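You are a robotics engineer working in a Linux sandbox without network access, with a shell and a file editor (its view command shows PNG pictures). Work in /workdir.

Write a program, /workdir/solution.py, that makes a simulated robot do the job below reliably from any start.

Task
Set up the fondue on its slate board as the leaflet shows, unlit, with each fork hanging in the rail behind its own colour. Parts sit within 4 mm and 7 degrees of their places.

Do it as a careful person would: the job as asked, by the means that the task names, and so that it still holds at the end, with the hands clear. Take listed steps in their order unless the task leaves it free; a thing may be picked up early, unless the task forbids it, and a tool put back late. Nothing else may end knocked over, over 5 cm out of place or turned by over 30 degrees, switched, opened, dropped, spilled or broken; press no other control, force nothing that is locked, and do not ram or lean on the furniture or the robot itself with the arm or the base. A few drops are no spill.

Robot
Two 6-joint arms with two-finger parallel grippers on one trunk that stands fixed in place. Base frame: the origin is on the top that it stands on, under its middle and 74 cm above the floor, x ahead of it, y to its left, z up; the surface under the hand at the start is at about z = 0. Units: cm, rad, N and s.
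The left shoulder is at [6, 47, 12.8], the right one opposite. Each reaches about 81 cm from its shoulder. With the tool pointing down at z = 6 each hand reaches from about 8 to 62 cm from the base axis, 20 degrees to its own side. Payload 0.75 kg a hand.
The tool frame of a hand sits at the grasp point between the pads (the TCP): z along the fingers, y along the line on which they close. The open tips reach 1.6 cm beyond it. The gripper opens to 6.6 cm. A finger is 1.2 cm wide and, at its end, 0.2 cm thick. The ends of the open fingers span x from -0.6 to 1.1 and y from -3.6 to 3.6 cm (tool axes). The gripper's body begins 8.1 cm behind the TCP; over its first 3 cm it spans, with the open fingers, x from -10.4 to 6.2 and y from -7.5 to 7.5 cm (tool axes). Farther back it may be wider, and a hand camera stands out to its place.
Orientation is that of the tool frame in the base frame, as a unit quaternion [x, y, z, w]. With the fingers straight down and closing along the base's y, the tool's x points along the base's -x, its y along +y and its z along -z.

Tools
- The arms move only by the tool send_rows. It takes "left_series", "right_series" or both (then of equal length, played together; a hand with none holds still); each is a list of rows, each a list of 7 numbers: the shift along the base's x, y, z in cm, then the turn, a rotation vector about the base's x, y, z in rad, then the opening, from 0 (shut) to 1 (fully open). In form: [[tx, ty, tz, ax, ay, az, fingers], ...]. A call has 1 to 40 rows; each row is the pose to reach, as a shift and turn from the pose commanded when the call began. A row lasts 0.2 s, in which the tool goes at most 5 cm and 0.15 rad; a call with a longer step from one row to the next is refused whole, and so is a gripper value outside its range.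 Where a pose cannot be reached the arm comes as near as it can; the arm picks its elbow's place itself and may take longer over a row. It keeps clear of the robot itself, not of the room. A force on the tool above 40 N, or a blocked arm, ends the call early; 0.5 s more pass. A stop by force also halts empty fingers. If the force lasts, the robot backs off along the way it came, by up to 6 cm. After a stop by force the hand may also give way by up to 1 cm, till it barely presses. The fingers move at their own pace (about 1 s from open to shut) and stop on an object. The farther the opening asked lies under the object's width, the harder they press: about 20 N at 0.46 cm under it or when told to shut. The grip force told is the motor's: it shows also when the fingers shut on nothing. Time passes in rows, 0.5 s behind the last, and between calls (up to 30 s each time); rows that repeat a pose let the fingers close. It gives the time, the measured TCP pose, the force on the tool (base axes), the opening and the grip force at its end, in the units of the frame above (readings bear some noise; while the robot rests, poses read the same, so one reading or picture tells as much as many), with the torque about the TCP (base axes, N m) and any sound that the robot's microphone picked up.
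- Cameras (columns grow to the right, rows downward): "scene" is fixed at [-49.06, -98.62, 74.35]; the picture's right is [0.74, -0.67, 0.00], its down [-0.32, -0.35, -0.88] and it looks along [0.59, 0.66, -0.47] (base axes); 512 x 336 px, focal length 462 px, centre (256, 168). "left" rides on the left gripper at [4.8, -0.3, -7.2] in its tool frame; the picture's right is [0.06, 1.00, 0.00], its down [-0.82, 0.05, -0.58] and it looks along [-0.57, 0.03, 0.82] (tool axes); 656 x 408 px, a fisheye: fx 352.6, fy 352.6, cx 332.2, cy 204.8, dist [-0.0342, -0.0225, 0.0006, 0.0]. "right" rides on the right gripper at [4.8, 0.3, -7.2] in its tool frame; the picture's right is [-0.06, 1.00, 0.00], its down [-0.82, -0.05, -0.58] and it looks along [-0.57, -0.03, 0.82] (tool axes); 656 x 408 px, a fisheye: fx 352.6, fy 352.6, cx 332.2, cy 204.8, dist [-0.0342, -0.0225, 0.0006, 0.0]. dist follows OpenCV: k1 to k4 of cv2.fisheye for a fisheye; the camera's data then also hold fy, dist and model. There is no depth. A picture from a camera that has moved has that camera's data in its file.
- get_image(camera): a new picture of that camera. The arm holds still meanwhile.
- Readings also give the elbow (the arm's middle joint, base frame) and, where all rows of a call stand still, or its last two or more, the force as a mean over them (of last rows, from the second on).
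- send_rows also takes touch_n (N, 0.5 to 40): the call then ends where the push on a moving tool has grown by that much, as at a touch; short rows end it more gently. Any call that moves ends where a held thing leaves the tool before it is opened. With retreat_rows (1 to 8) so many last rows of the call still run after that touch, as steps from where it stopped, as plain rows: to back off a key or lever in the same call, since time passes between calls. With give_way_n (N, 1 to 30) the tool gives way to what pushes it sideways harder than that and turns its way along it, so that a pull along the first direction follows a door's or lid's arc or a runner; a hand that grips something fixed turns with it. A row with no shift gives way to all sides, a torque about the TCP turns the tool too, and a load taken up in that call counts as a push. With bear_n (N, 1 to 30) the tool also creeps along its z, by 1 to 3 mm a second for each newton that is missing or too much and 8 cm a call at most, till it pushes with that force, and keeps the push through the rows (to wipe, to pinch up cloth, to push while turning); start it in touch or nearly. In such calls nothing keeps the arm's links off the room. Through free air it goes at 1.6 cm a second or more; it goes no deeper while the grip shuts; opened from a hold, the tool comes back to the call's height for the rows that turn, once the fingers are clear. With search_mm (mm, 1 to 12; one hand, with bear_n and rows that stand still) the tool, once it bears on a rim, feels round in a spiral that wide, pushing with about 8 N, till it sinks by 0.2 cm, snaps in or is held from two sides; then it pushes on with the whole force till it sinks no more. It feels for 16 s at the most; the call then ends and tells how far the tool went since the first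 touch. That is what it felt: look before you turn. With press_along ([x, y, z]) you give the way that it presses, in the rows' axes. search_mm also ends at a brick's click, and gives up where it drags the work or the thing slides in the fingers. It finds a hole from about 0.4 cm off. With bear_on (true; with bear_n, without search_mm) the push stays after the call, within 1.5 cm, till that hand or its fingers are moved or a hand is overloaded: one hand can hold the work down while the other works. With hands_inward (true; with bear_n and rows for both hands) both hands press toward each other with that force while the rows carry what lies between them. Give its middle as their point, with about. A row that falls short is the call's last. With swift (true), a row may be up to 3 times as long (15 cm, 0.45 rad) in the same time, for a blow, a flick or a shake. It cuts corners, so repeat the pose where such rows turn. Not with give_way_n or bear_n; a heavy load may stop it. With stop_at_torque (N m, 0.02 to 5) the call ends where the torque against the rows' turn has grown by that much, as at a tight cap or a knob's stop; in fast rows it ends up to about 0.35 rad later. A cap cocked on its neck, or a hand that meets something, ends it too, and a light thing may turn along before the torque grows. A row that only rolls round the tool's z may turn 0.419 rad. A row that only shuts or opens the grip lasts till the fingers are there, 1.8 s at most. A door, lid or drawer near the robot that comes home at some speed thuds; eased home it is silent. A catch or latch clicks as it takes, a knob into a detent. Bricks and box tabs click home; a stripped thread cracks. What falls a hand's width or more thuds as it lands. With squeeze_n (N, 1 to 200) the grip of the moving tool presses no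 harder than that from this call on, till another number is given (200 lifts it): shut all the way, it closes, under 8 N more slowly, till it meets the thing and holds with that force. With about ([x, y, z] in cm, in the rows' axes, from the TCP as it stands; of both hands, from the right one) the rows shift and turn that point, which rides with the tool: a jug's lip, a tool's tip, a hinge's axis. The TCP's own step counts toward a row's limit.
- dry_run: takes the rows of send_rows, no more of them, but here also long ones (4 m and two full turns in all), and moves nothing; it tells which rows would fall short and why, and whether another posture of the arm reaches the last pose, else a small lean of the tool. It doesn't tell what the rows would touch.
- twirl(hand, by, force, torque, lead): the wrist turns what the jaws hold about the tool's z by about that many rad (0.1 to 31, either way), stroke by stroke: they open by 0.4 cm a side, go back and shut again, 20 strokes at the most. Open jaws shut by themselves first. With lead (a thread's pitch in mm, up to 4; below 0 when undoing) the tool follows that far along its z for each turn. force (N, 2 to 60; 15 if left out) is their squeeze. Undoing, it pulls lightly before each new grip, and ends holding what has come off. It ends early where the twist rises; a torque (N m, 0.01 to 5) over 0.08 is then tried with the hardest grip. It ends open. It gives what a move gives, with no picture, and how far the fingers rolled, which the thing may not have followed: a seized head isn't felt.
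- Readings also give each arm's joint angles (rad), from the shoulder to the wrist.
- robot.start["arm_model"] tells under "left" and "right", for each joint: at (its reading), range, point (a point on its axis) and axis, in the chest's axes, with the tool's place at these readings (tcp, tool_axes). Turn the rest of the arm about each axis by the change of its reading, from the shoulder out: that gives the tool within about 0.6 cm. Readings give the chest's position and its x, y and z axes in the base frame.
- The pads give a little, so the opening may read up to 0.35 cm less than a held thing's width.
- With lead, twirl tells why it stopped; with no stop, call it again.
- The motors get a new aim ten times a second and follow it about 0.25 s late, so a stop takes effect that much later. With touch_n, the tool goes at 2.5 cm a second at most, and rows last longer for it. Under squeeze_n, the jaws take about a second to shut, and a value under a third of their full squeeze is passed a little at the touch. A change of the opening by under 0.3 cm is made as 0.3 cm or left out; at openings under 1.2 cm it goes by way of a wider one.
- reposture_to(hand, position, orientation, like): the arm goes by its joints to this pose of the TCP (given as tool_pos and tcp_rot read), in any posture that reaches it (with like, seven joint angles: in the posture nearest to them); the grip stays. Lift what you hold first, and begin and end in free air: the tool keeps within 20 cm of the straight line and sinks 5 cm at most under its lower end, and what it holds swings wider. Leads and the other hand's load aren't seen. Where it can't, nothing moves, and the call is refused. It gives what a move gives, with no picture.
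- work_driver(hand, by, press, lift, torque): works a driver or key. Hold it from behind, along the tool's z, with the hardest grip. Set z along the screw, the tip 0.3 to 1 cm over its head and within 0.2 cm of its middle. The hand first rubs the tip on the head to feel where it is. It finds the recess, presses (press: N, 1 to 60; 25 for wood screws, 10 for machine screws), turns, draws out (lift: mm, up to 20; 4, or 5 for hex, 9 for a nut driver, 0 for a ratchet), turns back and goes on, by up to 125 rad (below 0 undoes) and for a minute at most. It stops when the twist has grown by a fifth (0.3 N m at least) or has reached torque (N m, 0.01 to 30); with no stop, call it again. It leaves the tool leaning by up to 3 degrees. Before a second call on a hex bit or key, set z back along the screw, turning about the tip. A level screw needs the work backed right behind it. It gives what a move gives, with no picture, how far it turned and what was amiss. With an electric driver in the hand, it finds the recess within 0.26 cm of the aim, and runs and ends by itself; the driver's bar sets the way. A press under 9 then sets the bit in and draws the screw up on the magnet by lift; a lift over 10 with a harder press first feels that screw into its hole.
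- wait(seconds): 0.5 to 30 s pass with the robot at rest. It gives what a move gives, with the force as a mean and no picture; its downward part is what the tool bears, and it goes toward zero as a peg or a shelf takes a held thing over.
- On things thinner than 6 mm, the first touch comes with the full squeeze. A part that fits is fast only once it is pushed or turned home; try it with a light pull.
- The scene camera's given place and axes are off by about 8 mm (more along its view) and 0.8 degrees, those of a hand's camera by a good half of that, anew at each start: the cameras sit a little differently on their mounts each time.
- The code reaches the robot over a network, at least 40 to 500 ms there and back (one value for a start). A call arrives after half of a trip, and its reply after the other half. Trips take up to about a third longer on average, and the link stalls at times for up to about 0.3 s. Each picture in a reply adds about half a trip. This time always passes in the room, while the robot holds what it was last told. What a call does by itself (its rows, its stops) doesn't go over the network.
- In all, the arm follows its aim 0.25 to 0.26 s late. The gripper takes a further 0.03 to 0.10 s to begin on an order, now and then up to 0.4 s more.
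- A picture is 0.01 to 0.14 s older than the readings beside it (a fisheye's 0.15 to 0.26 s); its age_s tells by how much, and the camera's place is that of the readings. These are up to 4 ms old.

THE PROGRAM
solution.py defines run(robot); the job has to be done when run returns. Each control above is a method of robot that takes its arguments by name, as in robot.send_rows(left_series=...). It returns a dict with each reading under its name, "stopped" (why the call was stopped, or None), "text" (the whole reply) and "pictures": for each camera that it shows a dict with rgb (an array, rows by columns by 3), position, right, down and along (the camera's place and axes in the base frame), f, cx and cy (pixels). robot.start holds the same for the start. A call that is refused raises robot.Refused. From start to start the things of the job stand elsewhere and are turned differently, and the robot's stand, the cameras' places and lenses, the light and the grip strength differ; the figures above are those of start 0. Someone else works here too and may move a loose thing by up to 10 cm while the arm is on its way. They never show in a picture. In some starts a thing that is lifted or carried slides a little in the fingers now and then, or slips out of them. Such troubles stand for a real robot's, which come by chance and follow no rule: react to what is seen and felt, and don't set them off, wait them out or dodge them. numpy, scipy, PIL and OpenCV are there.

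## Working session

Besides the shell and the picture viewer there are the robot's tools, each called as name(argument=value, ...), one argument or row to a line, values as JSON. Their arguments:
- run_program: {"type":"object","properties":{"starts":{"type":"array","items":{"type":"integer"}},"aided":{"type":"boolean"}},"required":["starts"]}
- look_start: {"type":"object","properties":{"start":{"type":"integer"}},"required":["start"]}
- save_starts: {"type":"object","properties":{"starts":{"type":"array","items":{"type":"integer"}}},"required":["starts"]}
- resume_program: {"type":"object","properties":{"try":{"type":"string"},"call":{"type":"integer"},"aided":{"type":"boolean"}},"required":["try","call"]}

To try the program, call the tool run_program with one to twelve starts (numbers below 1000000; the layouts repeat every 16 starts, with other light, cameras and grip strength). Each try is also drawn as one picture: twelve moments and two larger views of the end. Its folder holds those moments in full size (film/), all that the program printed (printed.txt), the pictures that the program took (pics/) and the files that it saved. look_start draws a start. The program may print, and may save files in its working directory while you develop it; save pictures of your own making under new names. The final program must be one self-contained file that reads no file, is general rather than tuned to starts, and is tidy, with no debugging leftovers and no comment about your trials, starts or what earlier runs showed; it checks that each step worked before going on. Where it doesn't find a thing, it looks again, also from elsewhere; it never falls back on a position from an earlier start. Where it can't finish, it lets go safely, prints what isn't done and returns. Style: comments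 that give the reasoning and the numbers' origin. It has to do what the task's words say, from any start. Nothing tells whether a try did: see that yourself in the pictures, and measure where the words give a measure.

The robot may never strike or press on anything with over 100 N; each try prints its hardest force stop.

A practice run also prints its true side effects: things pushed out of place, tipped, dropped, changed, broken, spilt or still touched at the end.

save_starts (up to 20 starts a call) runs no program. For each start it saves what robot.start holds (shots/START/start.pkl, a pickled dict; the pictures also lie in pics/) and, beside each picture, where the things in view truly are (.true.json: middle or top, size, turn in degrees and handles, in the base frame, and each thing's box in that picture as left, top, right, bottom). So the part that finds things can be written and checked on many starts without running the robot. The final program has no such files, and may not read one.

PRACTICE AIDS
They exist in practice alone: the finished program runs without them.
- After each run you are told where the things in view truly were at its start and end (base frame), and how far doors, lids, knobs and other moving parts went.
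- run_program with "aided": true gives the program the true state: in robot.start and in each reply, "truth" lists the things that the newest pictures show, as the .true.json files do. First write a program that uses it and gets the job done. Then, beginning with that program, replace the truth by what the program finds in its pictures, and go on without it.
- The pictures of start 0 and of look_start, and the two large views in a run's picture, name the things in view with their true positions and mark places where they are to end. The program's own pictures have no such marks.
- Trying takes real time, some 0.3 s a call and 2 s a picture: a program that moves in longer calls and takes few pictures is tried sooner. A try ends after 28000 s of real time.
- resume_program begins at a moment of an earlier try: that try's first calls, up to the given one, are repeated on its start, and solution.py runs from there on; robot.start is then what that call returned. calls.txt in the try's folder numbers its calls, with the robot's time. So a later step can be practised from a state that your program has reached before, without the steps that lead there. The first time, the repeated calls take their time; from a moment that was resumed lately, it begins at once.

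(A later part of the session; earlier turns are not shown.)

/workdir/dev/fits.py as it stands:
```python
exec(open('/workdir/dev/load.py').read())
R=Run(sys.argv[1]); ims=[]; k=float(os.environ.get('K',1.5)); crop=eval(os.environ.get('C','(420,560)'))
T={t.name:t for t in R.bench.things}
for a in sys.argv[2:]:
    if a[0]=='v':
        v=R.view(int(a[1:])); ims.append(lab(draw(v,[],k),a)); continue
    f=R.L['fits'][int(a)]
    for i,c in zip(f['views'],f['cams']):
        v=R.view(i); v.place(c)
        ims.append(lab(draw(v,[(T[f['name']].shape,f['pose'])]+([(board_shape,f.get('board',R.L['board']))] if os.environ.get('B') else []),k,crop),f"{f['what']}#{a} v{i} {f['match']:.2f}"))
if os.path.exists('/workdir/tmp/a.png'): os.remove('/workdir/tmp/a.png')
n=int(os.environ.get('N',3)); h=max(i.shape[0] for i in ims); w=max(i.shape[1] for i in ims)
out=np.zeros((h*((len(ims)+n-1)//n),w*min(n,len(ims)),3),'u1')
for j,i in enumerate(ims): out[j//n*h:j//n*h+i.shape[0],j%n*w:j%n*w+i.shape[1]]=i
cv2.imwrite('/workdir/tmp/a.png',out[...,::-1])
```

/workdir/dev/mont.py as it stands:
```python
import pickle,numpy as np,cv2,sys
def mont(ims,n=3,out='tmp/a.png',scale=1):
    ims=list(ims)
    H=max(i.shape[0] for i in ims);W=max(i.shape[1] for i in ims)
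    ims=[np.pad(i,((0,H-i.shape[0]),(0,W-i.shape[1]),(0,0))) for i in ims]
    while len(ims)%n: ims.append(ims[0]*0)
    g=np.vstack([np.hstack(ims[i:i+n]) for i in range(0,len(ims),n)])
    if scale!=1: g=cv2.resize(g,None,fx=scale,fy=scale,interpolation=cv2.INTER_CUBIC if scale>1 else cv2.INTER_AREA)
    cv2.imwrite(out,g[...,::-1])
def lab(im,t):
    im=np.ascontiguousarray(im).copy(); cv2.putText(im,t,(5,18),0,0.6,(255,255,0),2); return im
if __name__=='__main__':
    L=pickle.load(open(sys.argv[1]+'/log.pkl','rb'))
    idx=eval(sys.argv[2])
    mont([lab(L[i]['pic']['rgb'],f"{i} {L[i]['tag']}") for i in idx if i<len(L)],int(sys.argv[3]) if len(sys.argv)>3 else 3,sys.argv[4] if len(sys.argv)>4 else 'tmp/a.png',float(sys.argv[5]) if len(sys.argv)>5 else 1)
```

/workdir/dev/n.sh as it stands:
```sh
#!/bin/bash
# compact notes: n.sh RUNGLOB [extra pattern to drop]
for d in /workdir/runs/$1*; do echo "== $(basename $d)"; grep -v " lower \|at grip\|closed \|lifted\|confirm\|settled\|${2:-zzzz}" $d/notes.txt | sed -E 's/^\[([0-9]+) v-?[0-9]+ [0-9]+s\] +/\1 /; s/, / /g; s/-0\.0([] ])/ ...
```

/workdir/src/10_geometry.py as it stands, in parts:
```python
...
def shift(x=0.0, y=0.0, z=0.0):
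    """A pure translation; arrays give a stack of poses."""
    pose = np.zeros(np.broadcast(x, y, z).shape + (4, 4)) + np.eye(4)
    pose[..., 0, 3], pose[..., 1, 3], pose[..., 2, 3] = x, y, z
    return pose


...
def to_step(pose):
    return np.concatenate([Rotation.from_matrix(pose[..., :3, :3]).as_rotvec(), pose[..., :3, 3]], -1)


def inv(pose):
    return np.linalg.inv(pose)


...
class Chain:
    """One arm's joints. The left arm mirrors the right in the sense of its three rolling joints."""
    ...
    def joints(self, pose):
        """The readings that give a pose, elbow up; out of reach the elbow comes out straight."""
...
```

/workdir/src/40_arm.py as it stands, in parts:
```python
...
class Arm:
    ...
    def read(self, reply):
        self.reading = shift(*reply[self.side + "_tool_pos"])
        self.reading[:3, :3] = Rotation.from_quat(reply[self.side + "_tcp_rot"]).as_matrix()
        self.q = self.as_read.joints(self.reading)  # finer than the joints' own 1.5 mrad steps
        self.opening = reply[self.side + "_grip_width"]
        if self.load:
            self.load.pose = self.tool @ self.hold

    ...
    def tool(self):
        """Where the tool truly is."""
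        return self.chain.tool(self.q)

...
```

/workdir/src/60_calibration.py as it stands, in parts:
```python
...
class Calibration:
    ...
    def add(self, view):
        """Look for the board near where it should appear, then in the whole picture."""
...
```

run_program(
  starts=[1,2,3,13],
  aided=true,
)

```text
start 1: the program ran to its end; ended at 28 s after 16 calls; force stops 0; side effects: none; picture: runs/014_start1/film.png
truly, at the start (base frame, cm): fondue board middle [42.3, -3.1, 6.3], turned -92.0 degrees; burner holder middle [23.7, -11.4, 1.1], turned 31.0 degrees; fuel tin middle [13.2, -13.9, 1.6], turned 177.0 degrees; flame regulator middle [11.4, 5.8, 0.9], turned 110.0 degrees; pot stand middle [22.0, 24.5, 3.5], turned 67.0 degrees; fondue pot middle [43.5, 24.6, 3.6], turned 143.0 degrees; splash guard middle [30.2, 47.4, 1.1], turned -4.0 degrees; fondue fork middle [32.5, -37.6, 1.8], turned -87.0 degrees; fondue fork middle [31.7, -25.0, 1.8], turned -87.0 degrees; fondue fork middle [33.0, -46.0, 1.8], turned -87.0 degrees; fondue fork middle [32.0, -29.2, 1.8], turned -87.0 degrees; fondue fork middle [32.7, -41.8, 1.8], turned -87.0 degrees; fondue fork middle [32.2, -33.4, 1.8], turned -87.0 degrees; fork rest middle [33.7, -35.4, 0.8], turned -87.0 degrees; leaflet middle [69.3, -33.3, 13.3], turned -96.0 degrees
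truly, at the end (base frame, cm): fondue board middle [42.3, -3.1, 6.3], turned -92.0 degrees; burner holder middle [23.7, -11.4, 1.1], turned 31.0 degrees; fuel tin middle [13.2, -13.9, 1.6], turned 177.0 degrees; flame regulator middle [11.4, 5.8, 0.9], turned 110.0 degrees; pot stand middle [22.0, 24.5, 3.5], turned 67.0 degrees; fondue pot middle [43.5, 24.6, 3.6], turned 143.0 degrees; splash guard middle [30.2, 47.4, 1.1], turned -4.0 degrees; fondue fork middle [32.5, -37.6, 1.8], turned -87.0 degrees; fondue fork middle [31.7, -25.0, 1.8], turned -87.0 degrees; fondue fork middle [33.0, -46.0, 1.8], turned -87.0 degrees; fondue fork middle [32.0, -29.2, 1.8], turned -87.0 degrees; fondue fork middle [32.7, -41.8, 1.8], turned -87.0 degrees; fondue fork middle [32.2, -33.4, 1.8], turned -87.0 degrees; fork rest middle [33.7, -35.4, 0.8], turned -87.0 degrees; leaflet middle [69.3, -33.3, 13.3], turned -96.0 degrees
Traceback (most recent call last):
  File "solution.py", line 1739, in run
    _run(_Recorder(robot))
    ~~~~^^^^^^^^^^^^^^^^^^
  File "solution.py", line 1642, in run
    eyes.calibrate()
    ~~~~~~~~~~~~~~^^
  File "solution.py", line 1282, in calibrate
    calibration.tour(arm, count)
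    ~~~~~~~~~~~~~~~~^^^^^^^^^^^^
  File "solution.py", line 1241, in tour
    arm.follow(path)
    ~~~~~~~~~~^^^^^^
  File "solution.py", line 946, in follow
    self.send(poses[index] @ to_pose(steps[index] * (where - index)[:, None]))
    ~~~~~~~~~^^^^^^^^^^^^^^^^^^^^^^^^^^^^^^^^^^^^^^^^^^^^^^^^^^^^^^^^^^^^^^^^^
  File "solution.py", line 930, in send
    raise Trouble(f"the {self.side} arm was stopped")
<run_path>.Trouble: the right arm was stopped

start 2: the program ran to its end; ended at 793 s after 691 calls; force stops 0; side effects: fd fork blue is still touched; picture: runs/014_start2/film.png
truly, at the start (base frame, cm): fondue board middle [48.4, -1.3, 6.3], turned -2.0 degrees; burner holder middle [34.4, 19.1, 1.1], turned -102.0 degrees; fuel tin middle [17.4, 8.6, 1.6], turned -6.0 degrees; flame regulator middle [23.5, -9.4, 0.9], turned -25.0 degrees; pot stand middle [18.4, 23.1, 3.5], turned 166.0 degrees; fondue pot middle [47.9, 31.5, 3.6], turned -176.0 degrees; splash guard middle [27.5, 41.3, 1.1], turned -133.0 degrees; fondue fork middle [28.3, -37.8, 1.8], turned -68.0 degrees; fondue fork middle [23.5, -26.1, 1.8], turned -68.0 degrees; fondue fork middle [31.5, -45.6, 1.8], turned -68.0 degrees; fondue fork middle [25.1, -30.0, 1.8], turned -68.0 degrees; fondue fork middle [29.9, -41.7, 1.8], turned -68.0 degrees; fondue fork middle [26.7, -33.9, 1.8], turned -68.0 degrees; fork rest middle [28.7, -35.3, 0.8], turned -68.0 degrees; leaflet middle [60.9, -39.1, 13.3], turned -82.0 degrees
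truly, at the end (base frame, cm): fondue board middle [48.4, -1.3, 6.3], turned -2.0 degrees; burner holder middle [34.4, 19.1, 1.1], turned -102.0 degrees; fuel tin middle [17.4, 8.6, 1.6], turned -6.0 degrees; flame regulator middle [23.5, -9.4, 0.9], turned -25.0 degrees; pot stand middle [18.4, 23.1, 3.5], turned 166.0 degrees; fondue pot middle [47.9, 31.5, 3.6], turned -176.0 degrees; splash guard middle [27.5, 41.3, 1.1], turned -133.0 degrees; fondue fork middle [28.3, -37.8, 1.8], turned -68.0 degrees; fondue fork middle [23.5, -26.1, 1.8], turned -68.0 degrees; fondue fork middle [31.5, -45.6, 1.8], turned -68.0 degrees; fondue fork middle [50.4, 7.2, 21.1], turned -4.0 degrees; fondue fork middle [54.6, 6.9, 11.3], turned -3.0 degrees; fondue fork middle [58.5, 6.9, 11.3], turned 0.0 degrees; leaflet middle [60.9, -39.1, 13.3], turned -82.0 degrees; fork rest middle [28.7, -35.3, 0.8], turned -68.0 degrees

start 3: the program ran to its end; ended at 80 s after 31 calls; force stops 0; side effects: none; picture: runs/014_start3/film.png
truly, at the start (base frame, cm): fondue board middle [36.2, 0.8, 6.3], turned -95.0 degrees; burner holder middle [32.3, 22.3, 1.1], turned 112.0 degrees; fuel tin middle [12.9, 11.4, 1.6], turned -114.0 degrees; flame regulator middle [15.5, -2.5, 0.9], turned -112.0 degrees; pot stand middle [10.2, 27.4, 3.5], turned -143.0 degrees; fondue pot middle [53.5, 31.0, 3.6], turned 46.0 degrees; splash guard middle [29.9, 42.5, 1.1], turned 99.0 degrees; fondue fork middle [36.9, -32.9, 1.8], turned -90.0 degrees; fondue fork middle [36.9, -20.3, 1.8], turned -90.0 degrees; fondue fork middle [36.9, -41.3, 1.8], turned -90.0 degrees; fondue fork middle [36.9, -24.5, 1.8], turned -90.0 degrees; fondue fork middle [36.9, -37.1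, 1.8], turned -90.0 degrees; fondue fork middle [36.9, -28.7, 1.8], turned -90.0 degrees; fork rest middle [38.2, -30.8, 0.8], turned -90.0 degrees; leaflet middle [65.0, -31.6, 13.3], turned -86.0 degrees
truly, at the end (base frame, cm): fondue board middle [36.2, 0.8, 6.3], turned -95.0 degrees; burner holder middle [32.3, 22.3, 1.1], turned 112.0 degrees; fuel tin middle [12.9, 11.4, 1.6], turned -114.0 degrees; flame regulator middle [15.5, -2.5, 0.9], turned -112.0 degrees; pot stand middle [10.2, 27.4, 3.5], turned -143.0 degrees; fondue pot middle [53.5, 31.0, 3.6], turned 46.0 degrees; splash guard middle [29.9, 42.5, 1.1], turned 99.0 degrees; fondue fork middle [36.9, -32.9, 1.8], turned -90.0 degrees; fondue fork middle [36.9, -20.3, 1.8], turned -90.0 degrees; fondue fork middle [36.9, -41.3, 1.8], turned -90.0 degrees; fondue fork middle [36.9, -24.5, 1.8], turned -90.0 degrees; fondue fork middle [36.9, -37.1, 1.8], turned -90.0 degrees; fondue fork middle [36.9, -28.7, 1.8], turned -90.0 degrees; fork rest middle [38.2, -30.8, 0.8], turned -90.0 degrees
Traceback (most recent call last):
  File "solution.py", line 1739, in run
    _run(_Recorder(robot))
    ~~~~^^^^^^^^^^^^^^^^^^
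  File "solution.py", line 1642, in run
    eyes.calibrate()
    ~~~~~~~~~~~~~~^^
  File "solution.py", line 1282, in calibrate
    calibration.tour(arm, count)
    ~~~~~~~~~~~~~~~~^^^^^^^^^^^^
  File "solution.py", line 1241, in tour
    arm.follow(path)
    ~~~~~~~~~~^^^^^^
  File "solution.py", line 946, in follow
    self.send(poses[index] @ to_pose(steps[index] * (where - index)[:, None]))
    ~~~~~~~~~^^^^^^^^^^^^^^^^^^^^^^^^^^^^^^^^^^^^^^^^^^^^^^^^^^^^^^^^^^^^^^^^^
  File "solution.py", line 930, in send
    raise Trouble(f"the {self.side} arm was stopped")
<run_path>.Trouble: the right arm was stopped

start 13: the program ran to its end; ended at 41 s after 22 calls; force stops 0; side effects: none; picture: runs/014_start13/film.png
truly, at the start (base frame, cm): fondue board middle [46.8, -1.2, 6.3], turned -174.0 degrees; burner holder middle [25.0, -3.7, 1.1], turned -98.0 degrees; fuel tin middle [21.1, 18.6, 1.6], turned 103.0 degrees; flame regulator middle [14.2, 3.0, 0.9], turned -110.0 degrees; pot stand middle [33.9, 21.9, 3.5], turned 119.0 degrees; fondue pot middle [52.9, 22.9, 3.6], turned -65.0 degrees; splash guard middle [28.2, 39.9, 1.1], turned 103.0 degrees; fondue fork middle [26.5, -33.0, 1.8], turned -85.0 degrees; fondue fork middle [25.3, -20.4, 1.8], turned -85.0 degrees; fondue fork middle [27.3, -41.3, 1.8], turned -85.0 degrees; fondue fork middle [25.7, -24.6, 1.8], turned -85.0 degrees; fondue fork middle [26.9, -37.2, 1.8], turned -85.0 degrees; fondue fork middle [26.1, -28.8, 1.8], turned -85.0 degrees; fork rest middle [27.6, -30.8, 0.8], turned -85.0 degrees; leaflet middle [57.3, -40.1, 13.3], turned -90.0 degrees
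truly, at the end (base frame, cm): fondue board middle [46.8, -1.2, 6.3], turned -174.0 degrees; burner holder middle [25.0, -3.7, 1.1], turned -98.0 degrees; fuel tin middle [21.1, 18.6, 1.6], turned 103.0 degrees; flame regulator middle [14.2, 3.0, 0.9], turned -110.0 degrees; pot stand middle [33.9, 21.9, 3.5], turned 119.0 degrees; fondue pot middle [52.9, 22.9, 3.6], turned -65.0 degrees; splash guard middle [28.2, 39.9, 1.1], turned 103.0 degrees; fondue fork middle [26.5, -33.0, 1.8], turned -85.0 degrees; fondue fork middle [25.3, -20.4, 1.8], turned -85.0 degrees; fondue fork middle [27.3, -41.3, 1.8], turned -85.0 degrees; fondue fork middle [25.7, -24.6, 1.8], turned -85.0 degrees; fondue fork middle [26.9, -37.2, 1.8], turned -85.0 degrees; fondue fork middle [26.1, -28.8, 1.8], turned -85.0 degrees; leaflet middle [57.3, -40.1, 13.3], turned -90.0 degrees; fork rest middle [27.6, -30.8, 0.8], turned -85.0 degrees
Traceback (most recent call last):
  File "solution.py", line 1739, in run
    _run(_Recorder(robot))
    ~~~~^^^^^^^^^^^^^^^^^^
  File "solution.py", line 1642, in run
    eyes.calibrate()
    ~~~~~~~~~~~~~~^^
  File "solution.py", line 1282, in calibrate
    calibration.tour(arm, count)
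    ~~~~~~~~~~~~~~~~^^^^^^^^^^^^
  File "solution.py", line 1241, in tour
    arm.follow(path)
    ~~~~~~~~~~^^^^^^
  File "solution.py", line 946, in follow
    self.send(poses[index] @ to_pose(steps[index] * (where - index)[:, None]))
    ~~~~~~~~~^^^^^^^^^^^^^^^^^^^^^^^^^^^^^^^^^^^^^^^^^^^^^^^^^^^^^^^^^^^^^^^^^
  File "solution.py", line 930, in send
    raise Trouble(f"the {self.side} arm was stopped")
<run_path>.Trouble: the right arm was stopped
```

```bash
cd /workdir && for s in 1 3 13; do grep STOP runs/014_start$s/notes.txt | cut -c1-400; done; dev/n.sh 014_start2; cat > dev/lastcall.py <<'E'
import pickle,sys,numpy as np
L=pickle.load(open(sys.argv[1]+'/log.pkl','rb'))
i=int(sys.argv[2]) if len(sys.argv)>2 else -1
n,kw,r=L['calls'][i]
print(n,{k:np.round(v[-2:],2).tolist() if isinstance(v,list) else v for k,v in kw.items()}, {k:len(v) for k,v in kw.items() if isinstance(v,list)})
print(r if isinstance(r,str) else r['text'][:900].replace('\n',' | '))
E
for s in 1 3 13; do python3 dev/lastcall.py runs/014_start$s; done
```

```text
[16 v3 28s] STOP None t: 28.3 | left_tool_pos: [26.06, 47.2, 30.36] | left_tcp_rot: [0.003, 1.0, -0.011, -0.004] | left_wrist_force: [7.0, -0.1, 5.2] | left_torque: [0.05, 0.14, 0.06] | left_grip_width: 6.6 | left_grip_force: 0.0 | left_joint angles: [-0.031, -0.482, 0.0, 1.777, 0.021, 1.857, -0.033] | left_elbow: [-2.62, 46.71, 42.2] | r
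[22 v5 41s] STOP None t: 40.9 | left_tool_pos: [25.92, 46.72, 30.28] | left_tcp_rot: [0.001, 1.0, -0.009, 0.001] | left_wrist_force: [4.8, -0.2, 4.0] | left_torque: [-0.02, 0.0, -0.03] | left_grip_width: 6.6 | left_grip_force: 0.0 | left_joint angles: [-0.003, -0.494, 0.0, 1.787, 0.019, 1.847, 0.0] | left_elbow: [-3.0, 47.0, 42.01] | righ
== 014_start2
53 calib [0 1 3 5 6 6 7 7 9 9 10 10 11 12 13 15 18 19] [] .556 [48.533 -.975 -.018] [-.013 0 -.002 .024 .012 -.059 .1 .159 .011 0 -.003 -.00
90 search fondue pot#15 377 .59 .59 turn [0 0 0] nose [0 0 0]
90 MOVE purple fork right 5.915 tilt 90 0 [-6.0 8.4 12.8]
118 hold#19 162 .8  turn [-.01 -.02 -.03] nose [.16 -.1 -.01]
146 lowered -.017 -.017 TRUE [-6.19 8.29 11.4] 2
156 inspect#20 71 .8  turn [.01 .03 -.01] nose [-.25 .09 -.05]
156 placed [-.01 -.03 0 .03 -.01 -.07] TRUE [-6.09 8.29 11.3] 1
156 MOVE purple fork left 2.251 tilt 90 0 [10 8.4 12.8]
196 hold#23 193 .67  turn [.02 .01 .03] nose [-.19 .29 -.15]
224 lowered -.107 -.107 TRUE [9.81 8.55 11.3] -1
234 inspect#24 0 0  turn [0 0 0] nose [0 0 0]
234 placed [0 0 -.01 .08 .03 -.11] TRUE [9.81 8.55 11.3] -1
272 search purple fork#25 199 .96 .96 turn [0 0 2.81] nose [.06 -.02 .11]
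272 MOVE purple fork left 3.155 tilt 70 0 [10 8.4 12.8]
305 hold#28 165 .89  turn [.02 .02 -.03] nose [.79 .32 .13]
312 hold#29 182 .74  turn [-.01 .01 0] nose [-.21 -.12 .01]
336 lowered -.007 -.007 TRUE [9.81 8.45 11.3] 2
346 inspect#30 101 .77  turn [.01 .01 0] nose [-.02 0 .03]
346 placed [.01 .01 0 -.01 -.08 .02] TRUE [9.81 8.55 11.3] 2
346 MOVE white fork right 5.871 tilt 90 0 [-10 8.4 12.8]
375 hold#33 165 .82  turn [0 0 .03] nose [.01 .01 -.09]
403 lowered -.11 -.11 TRUE [-10.1 8.35 11.3] -1
413 inspect#34 70 .57  turn [0 .01 0] nose [.12 -.01 .04]
413 placed [0 0 0 -.16 .05 -.07] TRUE [-10.1 8.35 11.3] -1
413 MOVE white fork left 2.231 tilt 60 0 [6.0 8.4 12.8]
425 TROUBLE the white fork is not where it was
461 search white fork#37 205 .77 .77 turn [0 0 3.1] nose [.27 -.11 .07]
461 MOVE white fork left 2.24 tilt 70 0 [6.0 8.4 12.8]
495 hold#40 191 .68  turn [0 .01 .03] nose [.25 .13 .19]
523 lowered .171 .171 TRUE [5.91 8.41 11.3] 0
533 inspect#41 92 .74  turn [-.01 0 0] nose [-.04 -.15 -.11]
533 placed [0 -.01 0 .05 -.05 .06] TRUE [5.91 8.41 11.3] -1
533 MOVE blue fork right 3.758 tilt 90 0 [2.0 8.4 12.8]
560 hold#44 142 .87  turn [-.04 -.04 -.03] nose [.37 -.59 .02]
572 lowered 9.631 9.62 TRUE [1.91 8.47 21.1] 2
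583 hold#45 148 .87  turn [.04 .03 -.03] nose [-.36 .47 .04]
607 lowered .838 1.247 TRUE [2.1 8.58 12.7] 4
617 inspect#46 92 .75  turn [.01 .01 0] nose [-.2 -.13 .02]
617 placed [-.03 .01 0 .01 .12 1.27] TRUE [1.91 8.47 11.3] 9
617 MOVE blue fork left 2.232 tilt 60 0 [2.0 8.4 12.8]
653 hold#49 185 .69  turn [0 .01 .03] nose [-.59 .16 .01]
660 lowered 11.022 11.012 TRUE [1.7 8.76 21.1] -1
669 hold#50 171 .71  turn [.02 .08 .03] nose [-1.05 .16 -.04]
675 hold#51 162 .69  turn [.01 -.02 0] nose [.05 -.05 .02]
679 lowered 10.877 10.888 TRUE [1.9 8.57 21.1] -2
688 hold#52 166 .68  turn [-.01 .05 -.03] nose [-.56 .21 -.27]
691 TROUBLE the left arm was stopped
691 cpu 35.186
send_rows {'right_series': [[-15.22, -1.78, -1.9, 0.55, -0.31, -1.75, 1.0], [-16.11, -1.99, -1.85, 0.66, -0.3, -1.83, 1.0]]} {'right_series': 20}
t: 28.3 | left_tool_pos: [26.06, 47.2, 30.36] | left_tcp_rot: [0.003, 1.0, -0.011, -0.004] | left_wrist_force: [7.0, -0.1, 5.2] | left_torque: [0.05, 0.14, 0.06] | left_grip_width: 6.6 | left_grip_force: 0.0 | left_joint angles: [-0.031, -0.482, 0.0, 1.777, 0.021, 1.857, -0.033] | left_elbow: [-2.62, 46.71, 42.2] | right_tool_pos: [44.54, -5.01, 21.57] | right_tcp_rot: [0.994, -0.052, 0.086, -0.042] | right_wrist_force: [-2.1, -3.4, 0.5] | right_torque: [0.24, -0.11, 0.01] | right_grip_width: 6.6 | right_grip_force: 0.0 | right_joint angles: [0.857, 0.874, 0.0, 0.222, -0.089, 1.869, -2.215] | right_elbow: [23.61, -26.72, 27.51] | right hand out of reach, approached as far as the arm can: row 1 (row 1: the arm is stretched; short by 0.4 cm and 0.052 rad) | right joints allow a turn about the tool's z of: [5.236, -0.698] | chest position: [0.01, 0.01, 12.8] | chest axes: [[1.0, 0.0, 0.0], [0.0, 1.0, 0.0], [0.0, 0.0, 1.0]]
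send_rows {'right_series': [[-1.48, 0.15, 1.21, 0.73, 0.88, -2.15, 1.0], [-1.55, 0.12, 1.29, 0.75, 0.93, -2.27, 1.0]]} {'right_series': 20}
t: 80.1 | left_tool_pos: [26.18, 47.15, 30.3] | left_tcp_rot: [0.002, 1.0, -0.007, -0.001] | left_wrist_force: [5.3, -0.6, 5.2] | left_torque: [0.08, 0.07, 0.01] | left_grip_width: 6.6 | left_grip_force: 0.0 | left_joint angles: [-0.023, -0.482, 0.0, 1.778, 0.016, 1.85, -0.023] | left_elbow: [-2.61, 46.79, 42.1] | right_tool_pos: [37.41, 5.63, 19.48] | right_tcp_rot: [0.576, 0.8, 0.164, -0.039] | right_wrist_force: [-8.4, -12.6, -12.7] | right_torque: [0.09, -0.14, -0.07] | right_grip_width: 6.6 | right_grip_force: 0.2 | right_joint angles: [1.014, 1.025, 0.0, 0.021, 0.058, 1.759, 2.281] | right_elbow: [21.21, -22.59, 23.3] | right joints allow a turn about the tool's z of: [0.698, -5.236] | chest position: [0.02, 0.01, 12.79] | chest axes: [[1.0, 0.0, 0.0], [0.0, 1.0, 0.0], [0.0, 0.0, 1.0]]
send_rows {'right_series': [[-6.0, 0.96, -7.98, 0.26, 0.41, -1.34, 1.0], [-6.26, 0.87, -8.16, 0.28, 0.42, -1.38, 1.0]]} {'right_series': 15}
t: 40.9 | left_tool_pos: [25.92, 46.72, 30.28] | left_tcp_rot: [0.001, 1.0, -0.009, 0.001] | left_wrist_force: [4.8, -0.2, 4.0] | left_torque: [-0.02, 0.0, -0.03] | left_grip_width: 6.6 | left_grip_force: 0.0 | left_joint angles: [-0.003, -0.494, 0.0, 1.787, 0.019, 1.847, 0.0] | left_elbow: [-3.0, 47.0, 42.01] | right_tool_pos: [48.29, -12.57, 27.13] | right_tcp_rot: [0.95, -0.285, 0.014, -0.123] | right_wrist_force: [-6.3, -4.6, -4.1] | right_torque: [0.09, -0.17, -0.03] | right_grip_width: 6.6 | right_grip_force: 0.0 | right_joint angles: [0.639, 0.726, 0.0, 0.314, 0.129, 1.885, -1.869] | right_elbow: [25.61, -32.52, 31.3] | right hand out of reach, approached as far as the arm can: row 1 (row 1: the arm is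 stretched; short by 0.5 cm and 0.017 rad) | right joints allow a turn about the tool's z of: [4.887, -1.047] | chest position: [0.0, -0.01, 12.8] | chest axes: [[1.0, 0.0, 0.0], [0.0, 1.0, 0.0], [0.0, 0.0, 1.0]]
```

```bash
cd /workdir && cat dev/jt.py dev/load.py; cat > dev/cmd.py <<'E'
exec(open('/workdir/dev/load.py').read())
L=pickle.load(open(sys.argv[1]+'/log.pkl','rb')); side=sys.argv[2]; lo=int(sys.argv[3]) if len(sys.argv)>3 else 0; hi=int(sys.argv[4]) if len(sys.argv)>4 else 99999
S=L['start']; sh=np.add(S['arm_model'][side]['point'][1],S['chest position']); ch=Chain(sh,1 if side=='right' else -1,np.zeros(6))
def rd(r):
    p=shift(*r[side+'_tool_pos']); p[:3,:3]=Rotation.from_quat(r[side+'_tcp_rot']).as_matrix(); return p
c=rd(S)
for i,(n,kw,r) in enumerate(L['calls']):
    rows=kw.get(side+'_series')
    if rows and not isinstance(r,str):
        row=np.array(rows[-1]); c=c.copy(); c[:3,3]+=row[:3]; c[:3,:3]=Rotation.from_rotvec(row[3:6]).as_matrix()@c[:3,:3]
        if lo<=i+1<=hi and abs(row[:6]).max()>0: print(i+1,len(rows),'cmd',ch.joints(c).round(2),'read',np.delete(r[side+'_joint angles'],2).round(2),'lag',(rd(r)-c)[:3,3].round(2),to_step(rd(r)@inv(c))[:3].round(3),'F',r[side+'_wrist_force'], 'SHORT' if 'short' in r['text'] else '', r['stopped'] or '')
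        if r['stopped'] or 'short' in r['text']: c=rd(r)
E
python3 dev/cmd.py runs/014_start1 right; python3 dev/cmd.py runs/014_start3 right;  python3 dev/cmd.py runs/014_start2 left 676; tail -4 runs/014_start2/notes.txt | cut -c1-200; python3 dev/lastcall.py runs/014_start2
```

```text
exec(open('/workdir/dev/load.py').read())
def joint_log(R,side):
    a=R.bench.arms[side=='right']; a.read(R.L['start']); cmd=a.reading.copy(); out={}
    for i,(n,kw,r) in enumerate(R.L['calls']):
        if n=='send_rows' and side+'_series' in kw and isinstance(r,dict):
            row=np.array(kw[side+'_series'][-1]); c=to_pose([*row[3:6],0,0,0])@cmd; c[:3,3]=cmd[:3,3]+row[:3]; cmd=c
            a.read(r); out[i]=(a.as_read.joints(cmd),a.q.copy(),len(kw[side+'_series']),np.array(r[side+'_wrist_force']))
    return out
if __name__=='__main__':
    R=Run(sys.argv[1]); J=joint_log(R,sys.argv[2]); last=None
    f=lambda v:' '.join(f'{x*1000:6.1f}' for x in v)
    for i,(c,q,n,F) in J.items():
        if int(sys.argv[3])<=i<=int(sys.argv[4]): print(i,n,'dq',f(q-last),'| e',f(c-q))
        last=q
import sys,glob,pickle,time,json,os
exec(''.join(open(f).read() for f in sorted(glob.glob('/workdir/src/*.py'))))
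note=shown=checkpoint=lambda *a:None
sys.path.insert(0,'/workdir/dev')
from mont import mont,lab
np.set_printoptions(precision=2,suppress=True,linewidth=170)
class _R: pass
def rd(d,i):
    fs=sorted([f for f in glob.glob(d+'/pics/*.png') if not os.path.basename(f).startswith('000_')],key=lambda f:int(os.path.basename(f).split('_')[0]))
    return cv2.imread(fs[i])[...,::-1].copy()
class Run:
    def __init__(s,d):
        s.d=d; s.L=pickle.load(open(d+'/log.pkl','rb')); r=_R(); r.start=s.L['start']; s.bench=Bench(r); s.V=s.L['views']
        for a in s.bench.arms: a.set_errors(s.L['errors'][a.side])
    def view(s,i):
        m=s.V[i]
        for a in s.bench.arms: a.q=m['q'][a.side]; a.opening=m['opening'][a.side]
        rep=s.L['calls'][m['call']-1][2]; p=dict(rep['pictures'][m['side']]); p['rgb']=rd(s.d,i-len(s.V))
        v=View(p,s.bench.arms[m['side']=='right']); v.truth=rep.get('truth') or []; v.tag=m['tag']; v.index=i
        return v
    def tagged(s,tag): return [s.view(i) for i,m in enumerate(s.V) if m['tag']==tag]
def tr(v,name):
    T=[t for t in v.truth if t['name']==name]
    return shift(*T[0]['centre'][:2])@turn('z',np.radians(T[0]['yaw'])) if T else None
def draw(v,items,k=2,crop=None):
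    im=cv2.resize(v.rgb.clip(0,255).astype('u1'),None,fx=k,fy=k,interpolation=cv2.INTER_CUBIC); P=[]
    for shape,pose in items:
        o=shape(point(inv(pose),v.eye)); px,n,seen=v.trace(o,pose); P.append(px[seen])
        for p,m,sn in zip(px,n,seen):
            a=(p+.5)*k-.5
            if np.abs(a).max()<5000:
                cv2.line(im,tuple(np.rint(a*16).astype(int)),tuple(np.rint((a+m*3)*16).astype(int)),(255,0,255) if sn else (255,160,0),1,cv2.LINE_AA,4)
    if crop:
        P=np.vstack(P[:1]); c=(P.max(0)+P.min(0))/2*k if len(P) else np.array([328,204])*k
        x=int(np.clip(c[0]-crop[0]/2,0,max(0,im.shape[1]-crop[0]))); y=int(np.clip(c[1]-crop[1]/2,0,max(0,im.shape[0]-crop[1]))); im=im[y:y+crop[1],x:x+crop[0]]
    return im
def plane(v,pose,xr,yr,res,g=1.0):
    xs=np.arange(*xr,res); ys=np.arange(*yr,res)[::-1]
    W=apply(pose,np.stack(np.broadcast_arrays(xs[None],ys[:,None],0.),-1)); px=v.pixels(W).astype('f4')
    im=cv2.remap(v.rgb,px[...,0],px[...,1],cv2.INTER_CUBIC).clip(0,255).astype('u1')
    for x in np.arange(np.ceil(xr[0]/g)*g,xr[1],g):
        for y in np.arange(np.ceil(yr[0]/g)*g,yr[1],g):
            cv2.circle(im,(int(round((x-xs[0])/res)),int(round((ys[0]-y)/res))),1,(255,0,255),-1)
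        cv2.putText(im,f'{x:g}',(int((x-xs[0])/res)-4,im.shape[0]-3),0,.35,(255,255,0))
    for y in np.arange(np.ceil(yr[0]/g)*g,yr[1],g): cv2.putText(im,f'{y:g}',(0,int((ys[0]-y)/res)+4),0,.35,(255,255,0))
    return im
def first_truth(R):
    T={}
    for c in R.L['calls']:
        if isinstance(c[2],dict):
            for t in c[2].get('truth') or []: T.setdefault(t['name'],shift(*t['centre'][:2])@turn('z',np.radians(t['yaw'])))
    off=R.L['board']@inv(T['fondue board'])
    return {k:off@p for k,p in T.items()}
1 9 cmd [ 0.   -0.49  1.8  -0.    1.83 -0.  ] read [-0.   -0.48  1.78  0.    1.84  0.  ] lag [0.27 0.07 0.45] [ 0.01 -0.01 -0.  ] F [5.8, 0.4, 5.3]  
6 13 cmd [ 1.    0.37  0.82 -0.    1.96  0.8 ] read [0.99 0.37 0.81 0.   1.96 0.79] lag [0.06 0.04 0.08] [0. 0. 0.] F [-9.1, -13.5, -12.0]  
7 1 cmd [ 1.    0.37  0.82 -0.    1.96  0.8 ] read [0.99 0.37 0.81 0.   1.96 0.79] lag [0.07 0.06 0.06] [0. 0. 0.] F [-8.4, -12.7, -11.4]  
9 9 cmd [ 0.87 -0.23  2.02 -0.05  0.74  0.13] read [ 0.87 -0.22  2.02 -0.02  0.75  0.1 ] lag [-0.05  0.11 -0.23] [0.   0.01 0.01] F [5.2, 7.1, 1.7]  
10 1 cmd [ 0.87 -0.23  2.02 -0.05  0.74  0.13] read [ 0.87 -0.22  2.02 -0.02  0.75  0.1 ] lag [-0.05  0.07 -0.25] [-0.    0.01  0.01] F [7.2, 8.2, 2.5]  
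12 20 cmd [ 0.86  0.73  0.49 -0.09  1.7  -2.16] read [ 0.86  0.85  0.26 -0.09  1.85 -2.17] lag [-0.    0.09 -0.34] [-0.02  0.03 -0.  ] F [-5.4, -5.7, -2.9]  
13 1 cmd [ 0.86  0.75  0.46 -0.1   1.72 -2.2 ] read [ 0.86  0.87  0.23 -0.09  1.87 -2.21] lag [-0.03  0.   -0.32] [-0.02  0.03 -0.  ] F [-2.9, -4.0, 0.4]  
14 1 cmd [ 0.86  0.75  0.46 -0.1   1.72 -2.2 ] read [ 0.86  0.87  0.22 -0.09  1.87 -2.22] lag [-0.03 -0.01 -0.32] [-0.02  0.03 -0.  ] F [-2.8, -3.2, 1.0]  
16 20 cmd [ 1.32  0.28  1.42 -0.64  1.44  0.34] read [ 0.86  0.87  0.22 -0.09  1.87 -2.22] lag [16.08  1.98  1.53] [-0.64  0.34  1.84] F [-2.1, -3.4, 0.5] SHORT 
1 10 cmd [ 0.   -0.49  1.8   0.    1.83 -0.  ] read [-0.01 -0.48  1.77  0.01  1.85 -0.  ] lag [ 0.17 -0.08  0.76] [ 0.01 -0.   -0.  ] F [5.5, 0.3, 4.5]  
26 20 cmd [ 0.76  0.37  0.92 -0.29  1.64 -1.66] read [ 0.75  0.4   0.87 -0.26  1.69 -1.68] lag [-0.12 -0.05 -0.06] [-0.01  0.04 -0.  ] F [-9.9, -9.4, -5.9]  
27 10 cmd [ 1.12  0.77  0.51 -0.43  1.53 -2.46] read [ 1.12  0.84  0.4  -0.42  1.62 -2.48] lag [-0.13 -0.1  -0.26] [-0.03  0.02 -0.01] F [-7.5, -14.6, -4.0]  
28 1 cmd [ 1.12  0.77  0.51 -0.43  1.53 -2.46] read [ 1.12  0.84  0.39 -0.42  1.62 -2.48] lag [-0.12 -0.07 -0.24] [-0.02  0.02 -0.01] F [-6.7, -14.7, -5.2]  
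30 20 cmd [ 1.06  0.68  0.72 -0.17  1.38 -0.19] read [ 1.06  1.06  0.02 -0.15  1.78 -0.27] lag [ 0.27  0.74 -1.66] [-0.07  0.05  0.02] F [-8.1, -13.2, -12.6]  
31 20 cmd [1.   0.51 1.01 0.09 1.12 2.24] read [1.01 1.02 0.02 0.06 1.76 2.28] lag [ 0.87  1.51 -1.05] [-0.17  0.07  0.01] F [-8.4, -12.6, -12.7]  
676 1 cmd [ 0.98  0.42  1.19 -1.    0.98  1.33] read [ 0.97  0.4   1.18 -1.    0.97  1.3 ] lag [0.42 0.43 1.59] [ 0.01 -0.03 -0.02] F [5.5, -7.9, 12.7]  
677 1 cmd [ 0.98  0.45  1.18 -1.    0.98  1.34] read [ 0.97  0.41  1.18 -1.02  0.96  1.3 ] lag [0.27 0.71 2.65] [-0.01 -0.04 -0.02] F [-3.8, 5.3, 12.8]  
678 1 cmd [ 0.98  0.45  1.2  -1.01  0.97  1.35] read [ 0.97  0.41  1.18 -1.02  0.96  1.31] lag [0.41 0.62 3.33] [-0.01 -0.05 -0.02] F [3.2, -2.4, 17.6]  
679 4 cmd [ 0.98  0.42  1.17 -1.    0.98  1.33] read [ 0.97  0.41  1.18 -1.01  0.96  1.3 ] lag [0.43 0.38 0.95] [ 0.01 -0.03 -0.02] F [1.5, 0.3, 5.1]  
682 1 cmd [ 0.98  0.4   1.22 -1.03  0.95  1.36] read [ 0.97  0.39  1.21 -1.03  0.94  1.32] lag [0.65 0.55 1.26] [ 0.01 -0.02 -0.01] F [5.6, -7.4, 10.9]  
689 1 cmd [ 1.    0.43  1.25 -1.11  0.95  1.44] read [ 0.98  0.39  1.25 -1.13  0.92  1.41] lag [0.53 0.86 2.88] [-0.01 -0.04 -0.02] F [3.6, -1.6, 14.3]  
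690 1 cmd [ 1.    0.43  1.26 -1.12  0.95  1.46] read [ 0.98  0.39  1.25 -1.15  0.92  1.43] lag [0.59 0.86 3.16] [-0.   -0.05 -0.02] F [3.9, -3.5, 17.9]  
691 1 cmd [ 1.01  0.43  1.27 -1.13  0.94  1.48] read [ 0.99  0.39  1.26 -1.16  0.92  1.44] lag [0.64 0.93 3.45] [-0.   -0.06 -0.02] F [4.7, -4.7, 19.4]  
[689 v106 791s]     lower 10.553 [-0.13, -0.195] [-0.005, -0.008, 0.01] lag 2.879 owed 0.0 1.07
[690 v106 792s]     lower 10.534 [-0.251, -0.151] [-0.005, 0.004, 0.009] lag 3.16 owed 0.281 1.08
[691 v106 793s] TROUBLE the left arm was stopped
[691 v106 793s] cpu 35.186
send_rows {'left_series': [[-0.13, -0.09, -0.3, -0.0, -0.0, -0.0, 0.0]]} {'left_series': 1}
t: 792.8 | left_tool_pos: [50.31, 6.42, 28.71] | left_tcp_rot: [0.009, 0.825, -0.04, 0.563] | left_wrist_force: [4.7, -4.7, 19.4] | left_torque: [0.12, 0.1, 0.0] | left_grip_width: 1.07 | left_grip_force: 33.0 | left_joint angles: [0.988, 0.389, 0.0, 1.262, -1.164, 0.925, 1.442] | left_elbow: [15.31, 32.9, 38.29] | right_tool_pos: [50.59, -5.66, 17.38] | right_tcp_rot: [-0.662, 0.672, 0.25, 0.219] | right_wrist_force: [-2.7, -2.3, 0.8] | right_torque: [-0.26, 0.14, 0.14] | right_grip_width: 6.58 | right_grip_force: 0.2 | right_joint angles: [0.567, 0.695, 0.0, 0.846, 0.607, 1.286, -1.072] | right_elbow: [26.11, -34.21, 32.0] | left joints allow a turn about the tool's z of: [4.538, -1.571] | chest position: [0.02, -0.01, 12.81] | chest axes: [[1.0, 0.0, 0.0003], [0.0, 1.0, 0.0], [-0.0003, 0.0, 1.0]]
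```

```bash
cd /workdir && cat > dev/tau.py <<'E'
exec(open('/workdir/dev/load.py').read())
np.set_printoptions(precision=3)
def series(d,side):
    L=pickle.load(open(d+'/log.pkl','rb'))
    S=L['start']; sh=np.add(S['arm_model'][side]['point'][1],S['chest position']); ch=Chain(sh,1 if side=='right' else -1,np.zeros(6))
    def rd(r):
        p=shift(*r[side+'_tool_pos']); p[:3,:3]=Rotation.from_quat(r[side+'_tcp_rot']).as_matrix(); return p
    c=rd(S); out=[]
    for i,(n,kw,r) in enumerate(L['calls']):
        if isinstance(r,str) or side+'_tool_pos' not in r: continue
        rows=kw.get(side+'_series'); size=0
        if rows:
            row=np.array(rows[-1]); c=c.copy(); c[:3,3]+=row[:3]; c[:3,:3]=Rotation.from_rotvec(row[3:6]).as_matrix()@c[:3,:3]
            size=np.linalg.norm(row[:3])+20*np.linalg.norm(row[3:6])
        p=rd(r); q=ch.joints(p)
        if size>4: c=p.copy()
        J=np.array([np.r_[(ch.tool(q+1e-5*e)-ch.tool(q))[:3,3]/100,to_step(ch.tool(q+1e-5*e)@inv(ch.tool(q)))[:3]]/1e-5 for e in np.eye(6)])
        tau=J@np.r_[r[side+'_wrist_force'],r[side+'_torque']]
        out.append((i+1,size,q,ch.joints(c)-q,tau,r[side+'_grip_width']))
    return out
if __name__=='__main__':
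  for side in('left','right'):
    O=series(sys.argv[1],side); segs=[[]]
    for o in O:
        if o[1]>4: segs.append([])
        segs[-1].append(o)
    X=[];Y=[]
    for s in segs:
        s=[o for o in s if o[1]>0]
        if len(s)>6:
            e=np.array([o[3] for o in s]); t=np.array([o[4] for o in s]); X.append(e-e.mean(0)); Y.append(t-t.mean(0))
    X=np.vstack(X);Y=np.vstack(Y); k=(X*Y).sum(0)/(X*X).sum(0)
    print(side,len(X),'k',k,'corr',np.array([np.corrcoef(X[:,j],Y[:,j])[0,1] for j in range(6)]),'res tau',(Y-k*X).std(0),'sd e',X.std(0))
    T=np.array([o[4] for o in O]); print('  tau mean',T.mean(0),'sd',T.std(0),'p5',np.percentile(T,5,axis=0),'p95',np.percentile(T,95,axis=0))
    still=[b[4]-a[4] for a,b in zip(O,O[1:]) if b[1]==0 and a[1]==0]; print('  still noise',np.std(still,0)/1.41)
E
python3 dev/tau.py runs/014_start2; python3 dev/tau.py runs/010_start0
```

```text
left 213 k [   9.822 -137.576  -86.872  -37.958   -9.294   -1.587] corr [ 0.02  -0.867 -0.532 -0.498 -0.025 -0.267] res tau [1.529 1.299 1.509 0.508 1.644 0.05 ] sd e [0.003 0.016 0.011 0.008 0.004 0.009]
  tau mean [ 0.084 -0.168 -0.243 -0.109 -0.112  0.008] sd [1.301 2.085 2.166 0.498 1.675 0.051] p5 [-1.868 -2.716 -2.891 -0.867 -3.27  -0.074] p95 [2.465 3.415 2.982 0.625 2.429 0.084]
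  still noise [0.227 0.215 0.197 0.094 0.106 0.019]
right 162 k [ -34.797 -164.758  -65.157    2.042  -21.824   -0.447] corr [-0.081 -0.908 -0.509  0.03  -0.066 -0.069] res tau [1.283 0.845 1.055 0.344 1.332 0.047] sd e [0.003 0.011 0.01  0.005 0.004 0.007]
  tau mean [ 0.092 -0.227 -0.932  0.032 -0.654  0.   ] sd [0.884 1.406 2.144 0.301 1.659 0.047] p5 [-1.294 -2.227 -4.273 -0.451 -3.919 -0.073] p95 [1.206 2.599 2.664 0.544 2.222 0.074]
  still noise [0.211 0.212 0.179 0.095 0.107 0.022]
left 83 k [-44.713 -55.114 -56.837 -22.812  41.792  -0.916] corr [-0.226 -0.283 -0.32  -0.469  0.182 -0.096] res tau [0.338 2.245 2.738 0.136 1.991 0.03 ] sd e [0.002 0.012 0.016 0.003 0.009 0.003]
  tau mean [ 0.122  0.052 -1.401 -0.006 -0.712  0.012] sd [0.863 0.899 2.514 0.197 1.893 0.04 ] p5 [-0.877 -1.367 -3.802 -0.394 -2.499 -0.053] p95 [2.332 1.412 3.379 0.271 3.393 0.078]
  still noise [0.223 0.22  0.199 0.093 0.105 0.021]
right 667 k [ -32.16  -144.804  -69.878   -4.388    0.69    -0.377] corr [-0.048 -0.913 -0.484 -0.062  0.002 -0.045] res tau [1.634 0.825 0.994 0.406 1.594 0.046] sd e [0.002 0.013 0.008 0.006 0.004 0.006]
  tau mean [ 0.419  0.204 -0.366 -0.028 -0.488  0.013] sd [1.477 1.945 1.399 0.386 1.561 0.049] p5 [-2.134 -2.392 -2.197 -0.582 -3.109 -0.066] p95 [3.225 3.67  2.063 0.64  2.126 0.082]
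  still noise [0.241 0.22  0.186 0.083 0.106 0.02 ]
```

```bash
cd /workdir && grep "confirm#3[56]\|inspect#24" runs/014_start2/notes.txt; K=1 C="(656,408)" N=3 B=1 python3 dev/fits.py runs/014_start2 35 36 v43 v44 46
```

```text
[234 v39 291s]   inspect#24 0 0.0  turn [0.0, -0.0, -0.0] nose [0.0, 0.0, 0.0]
[420 v66 500s]   confirm#35 64 0.53 0.53 turn [0.0, -0.01, -0.0] nose [-0.4, 0.08, 0.02]
[425 v67 504s]   confirm#36 70 0.31 0.17 turn [-0.0, -0.0, -0.0] nose [0.08, 0.0, -0.03]
```

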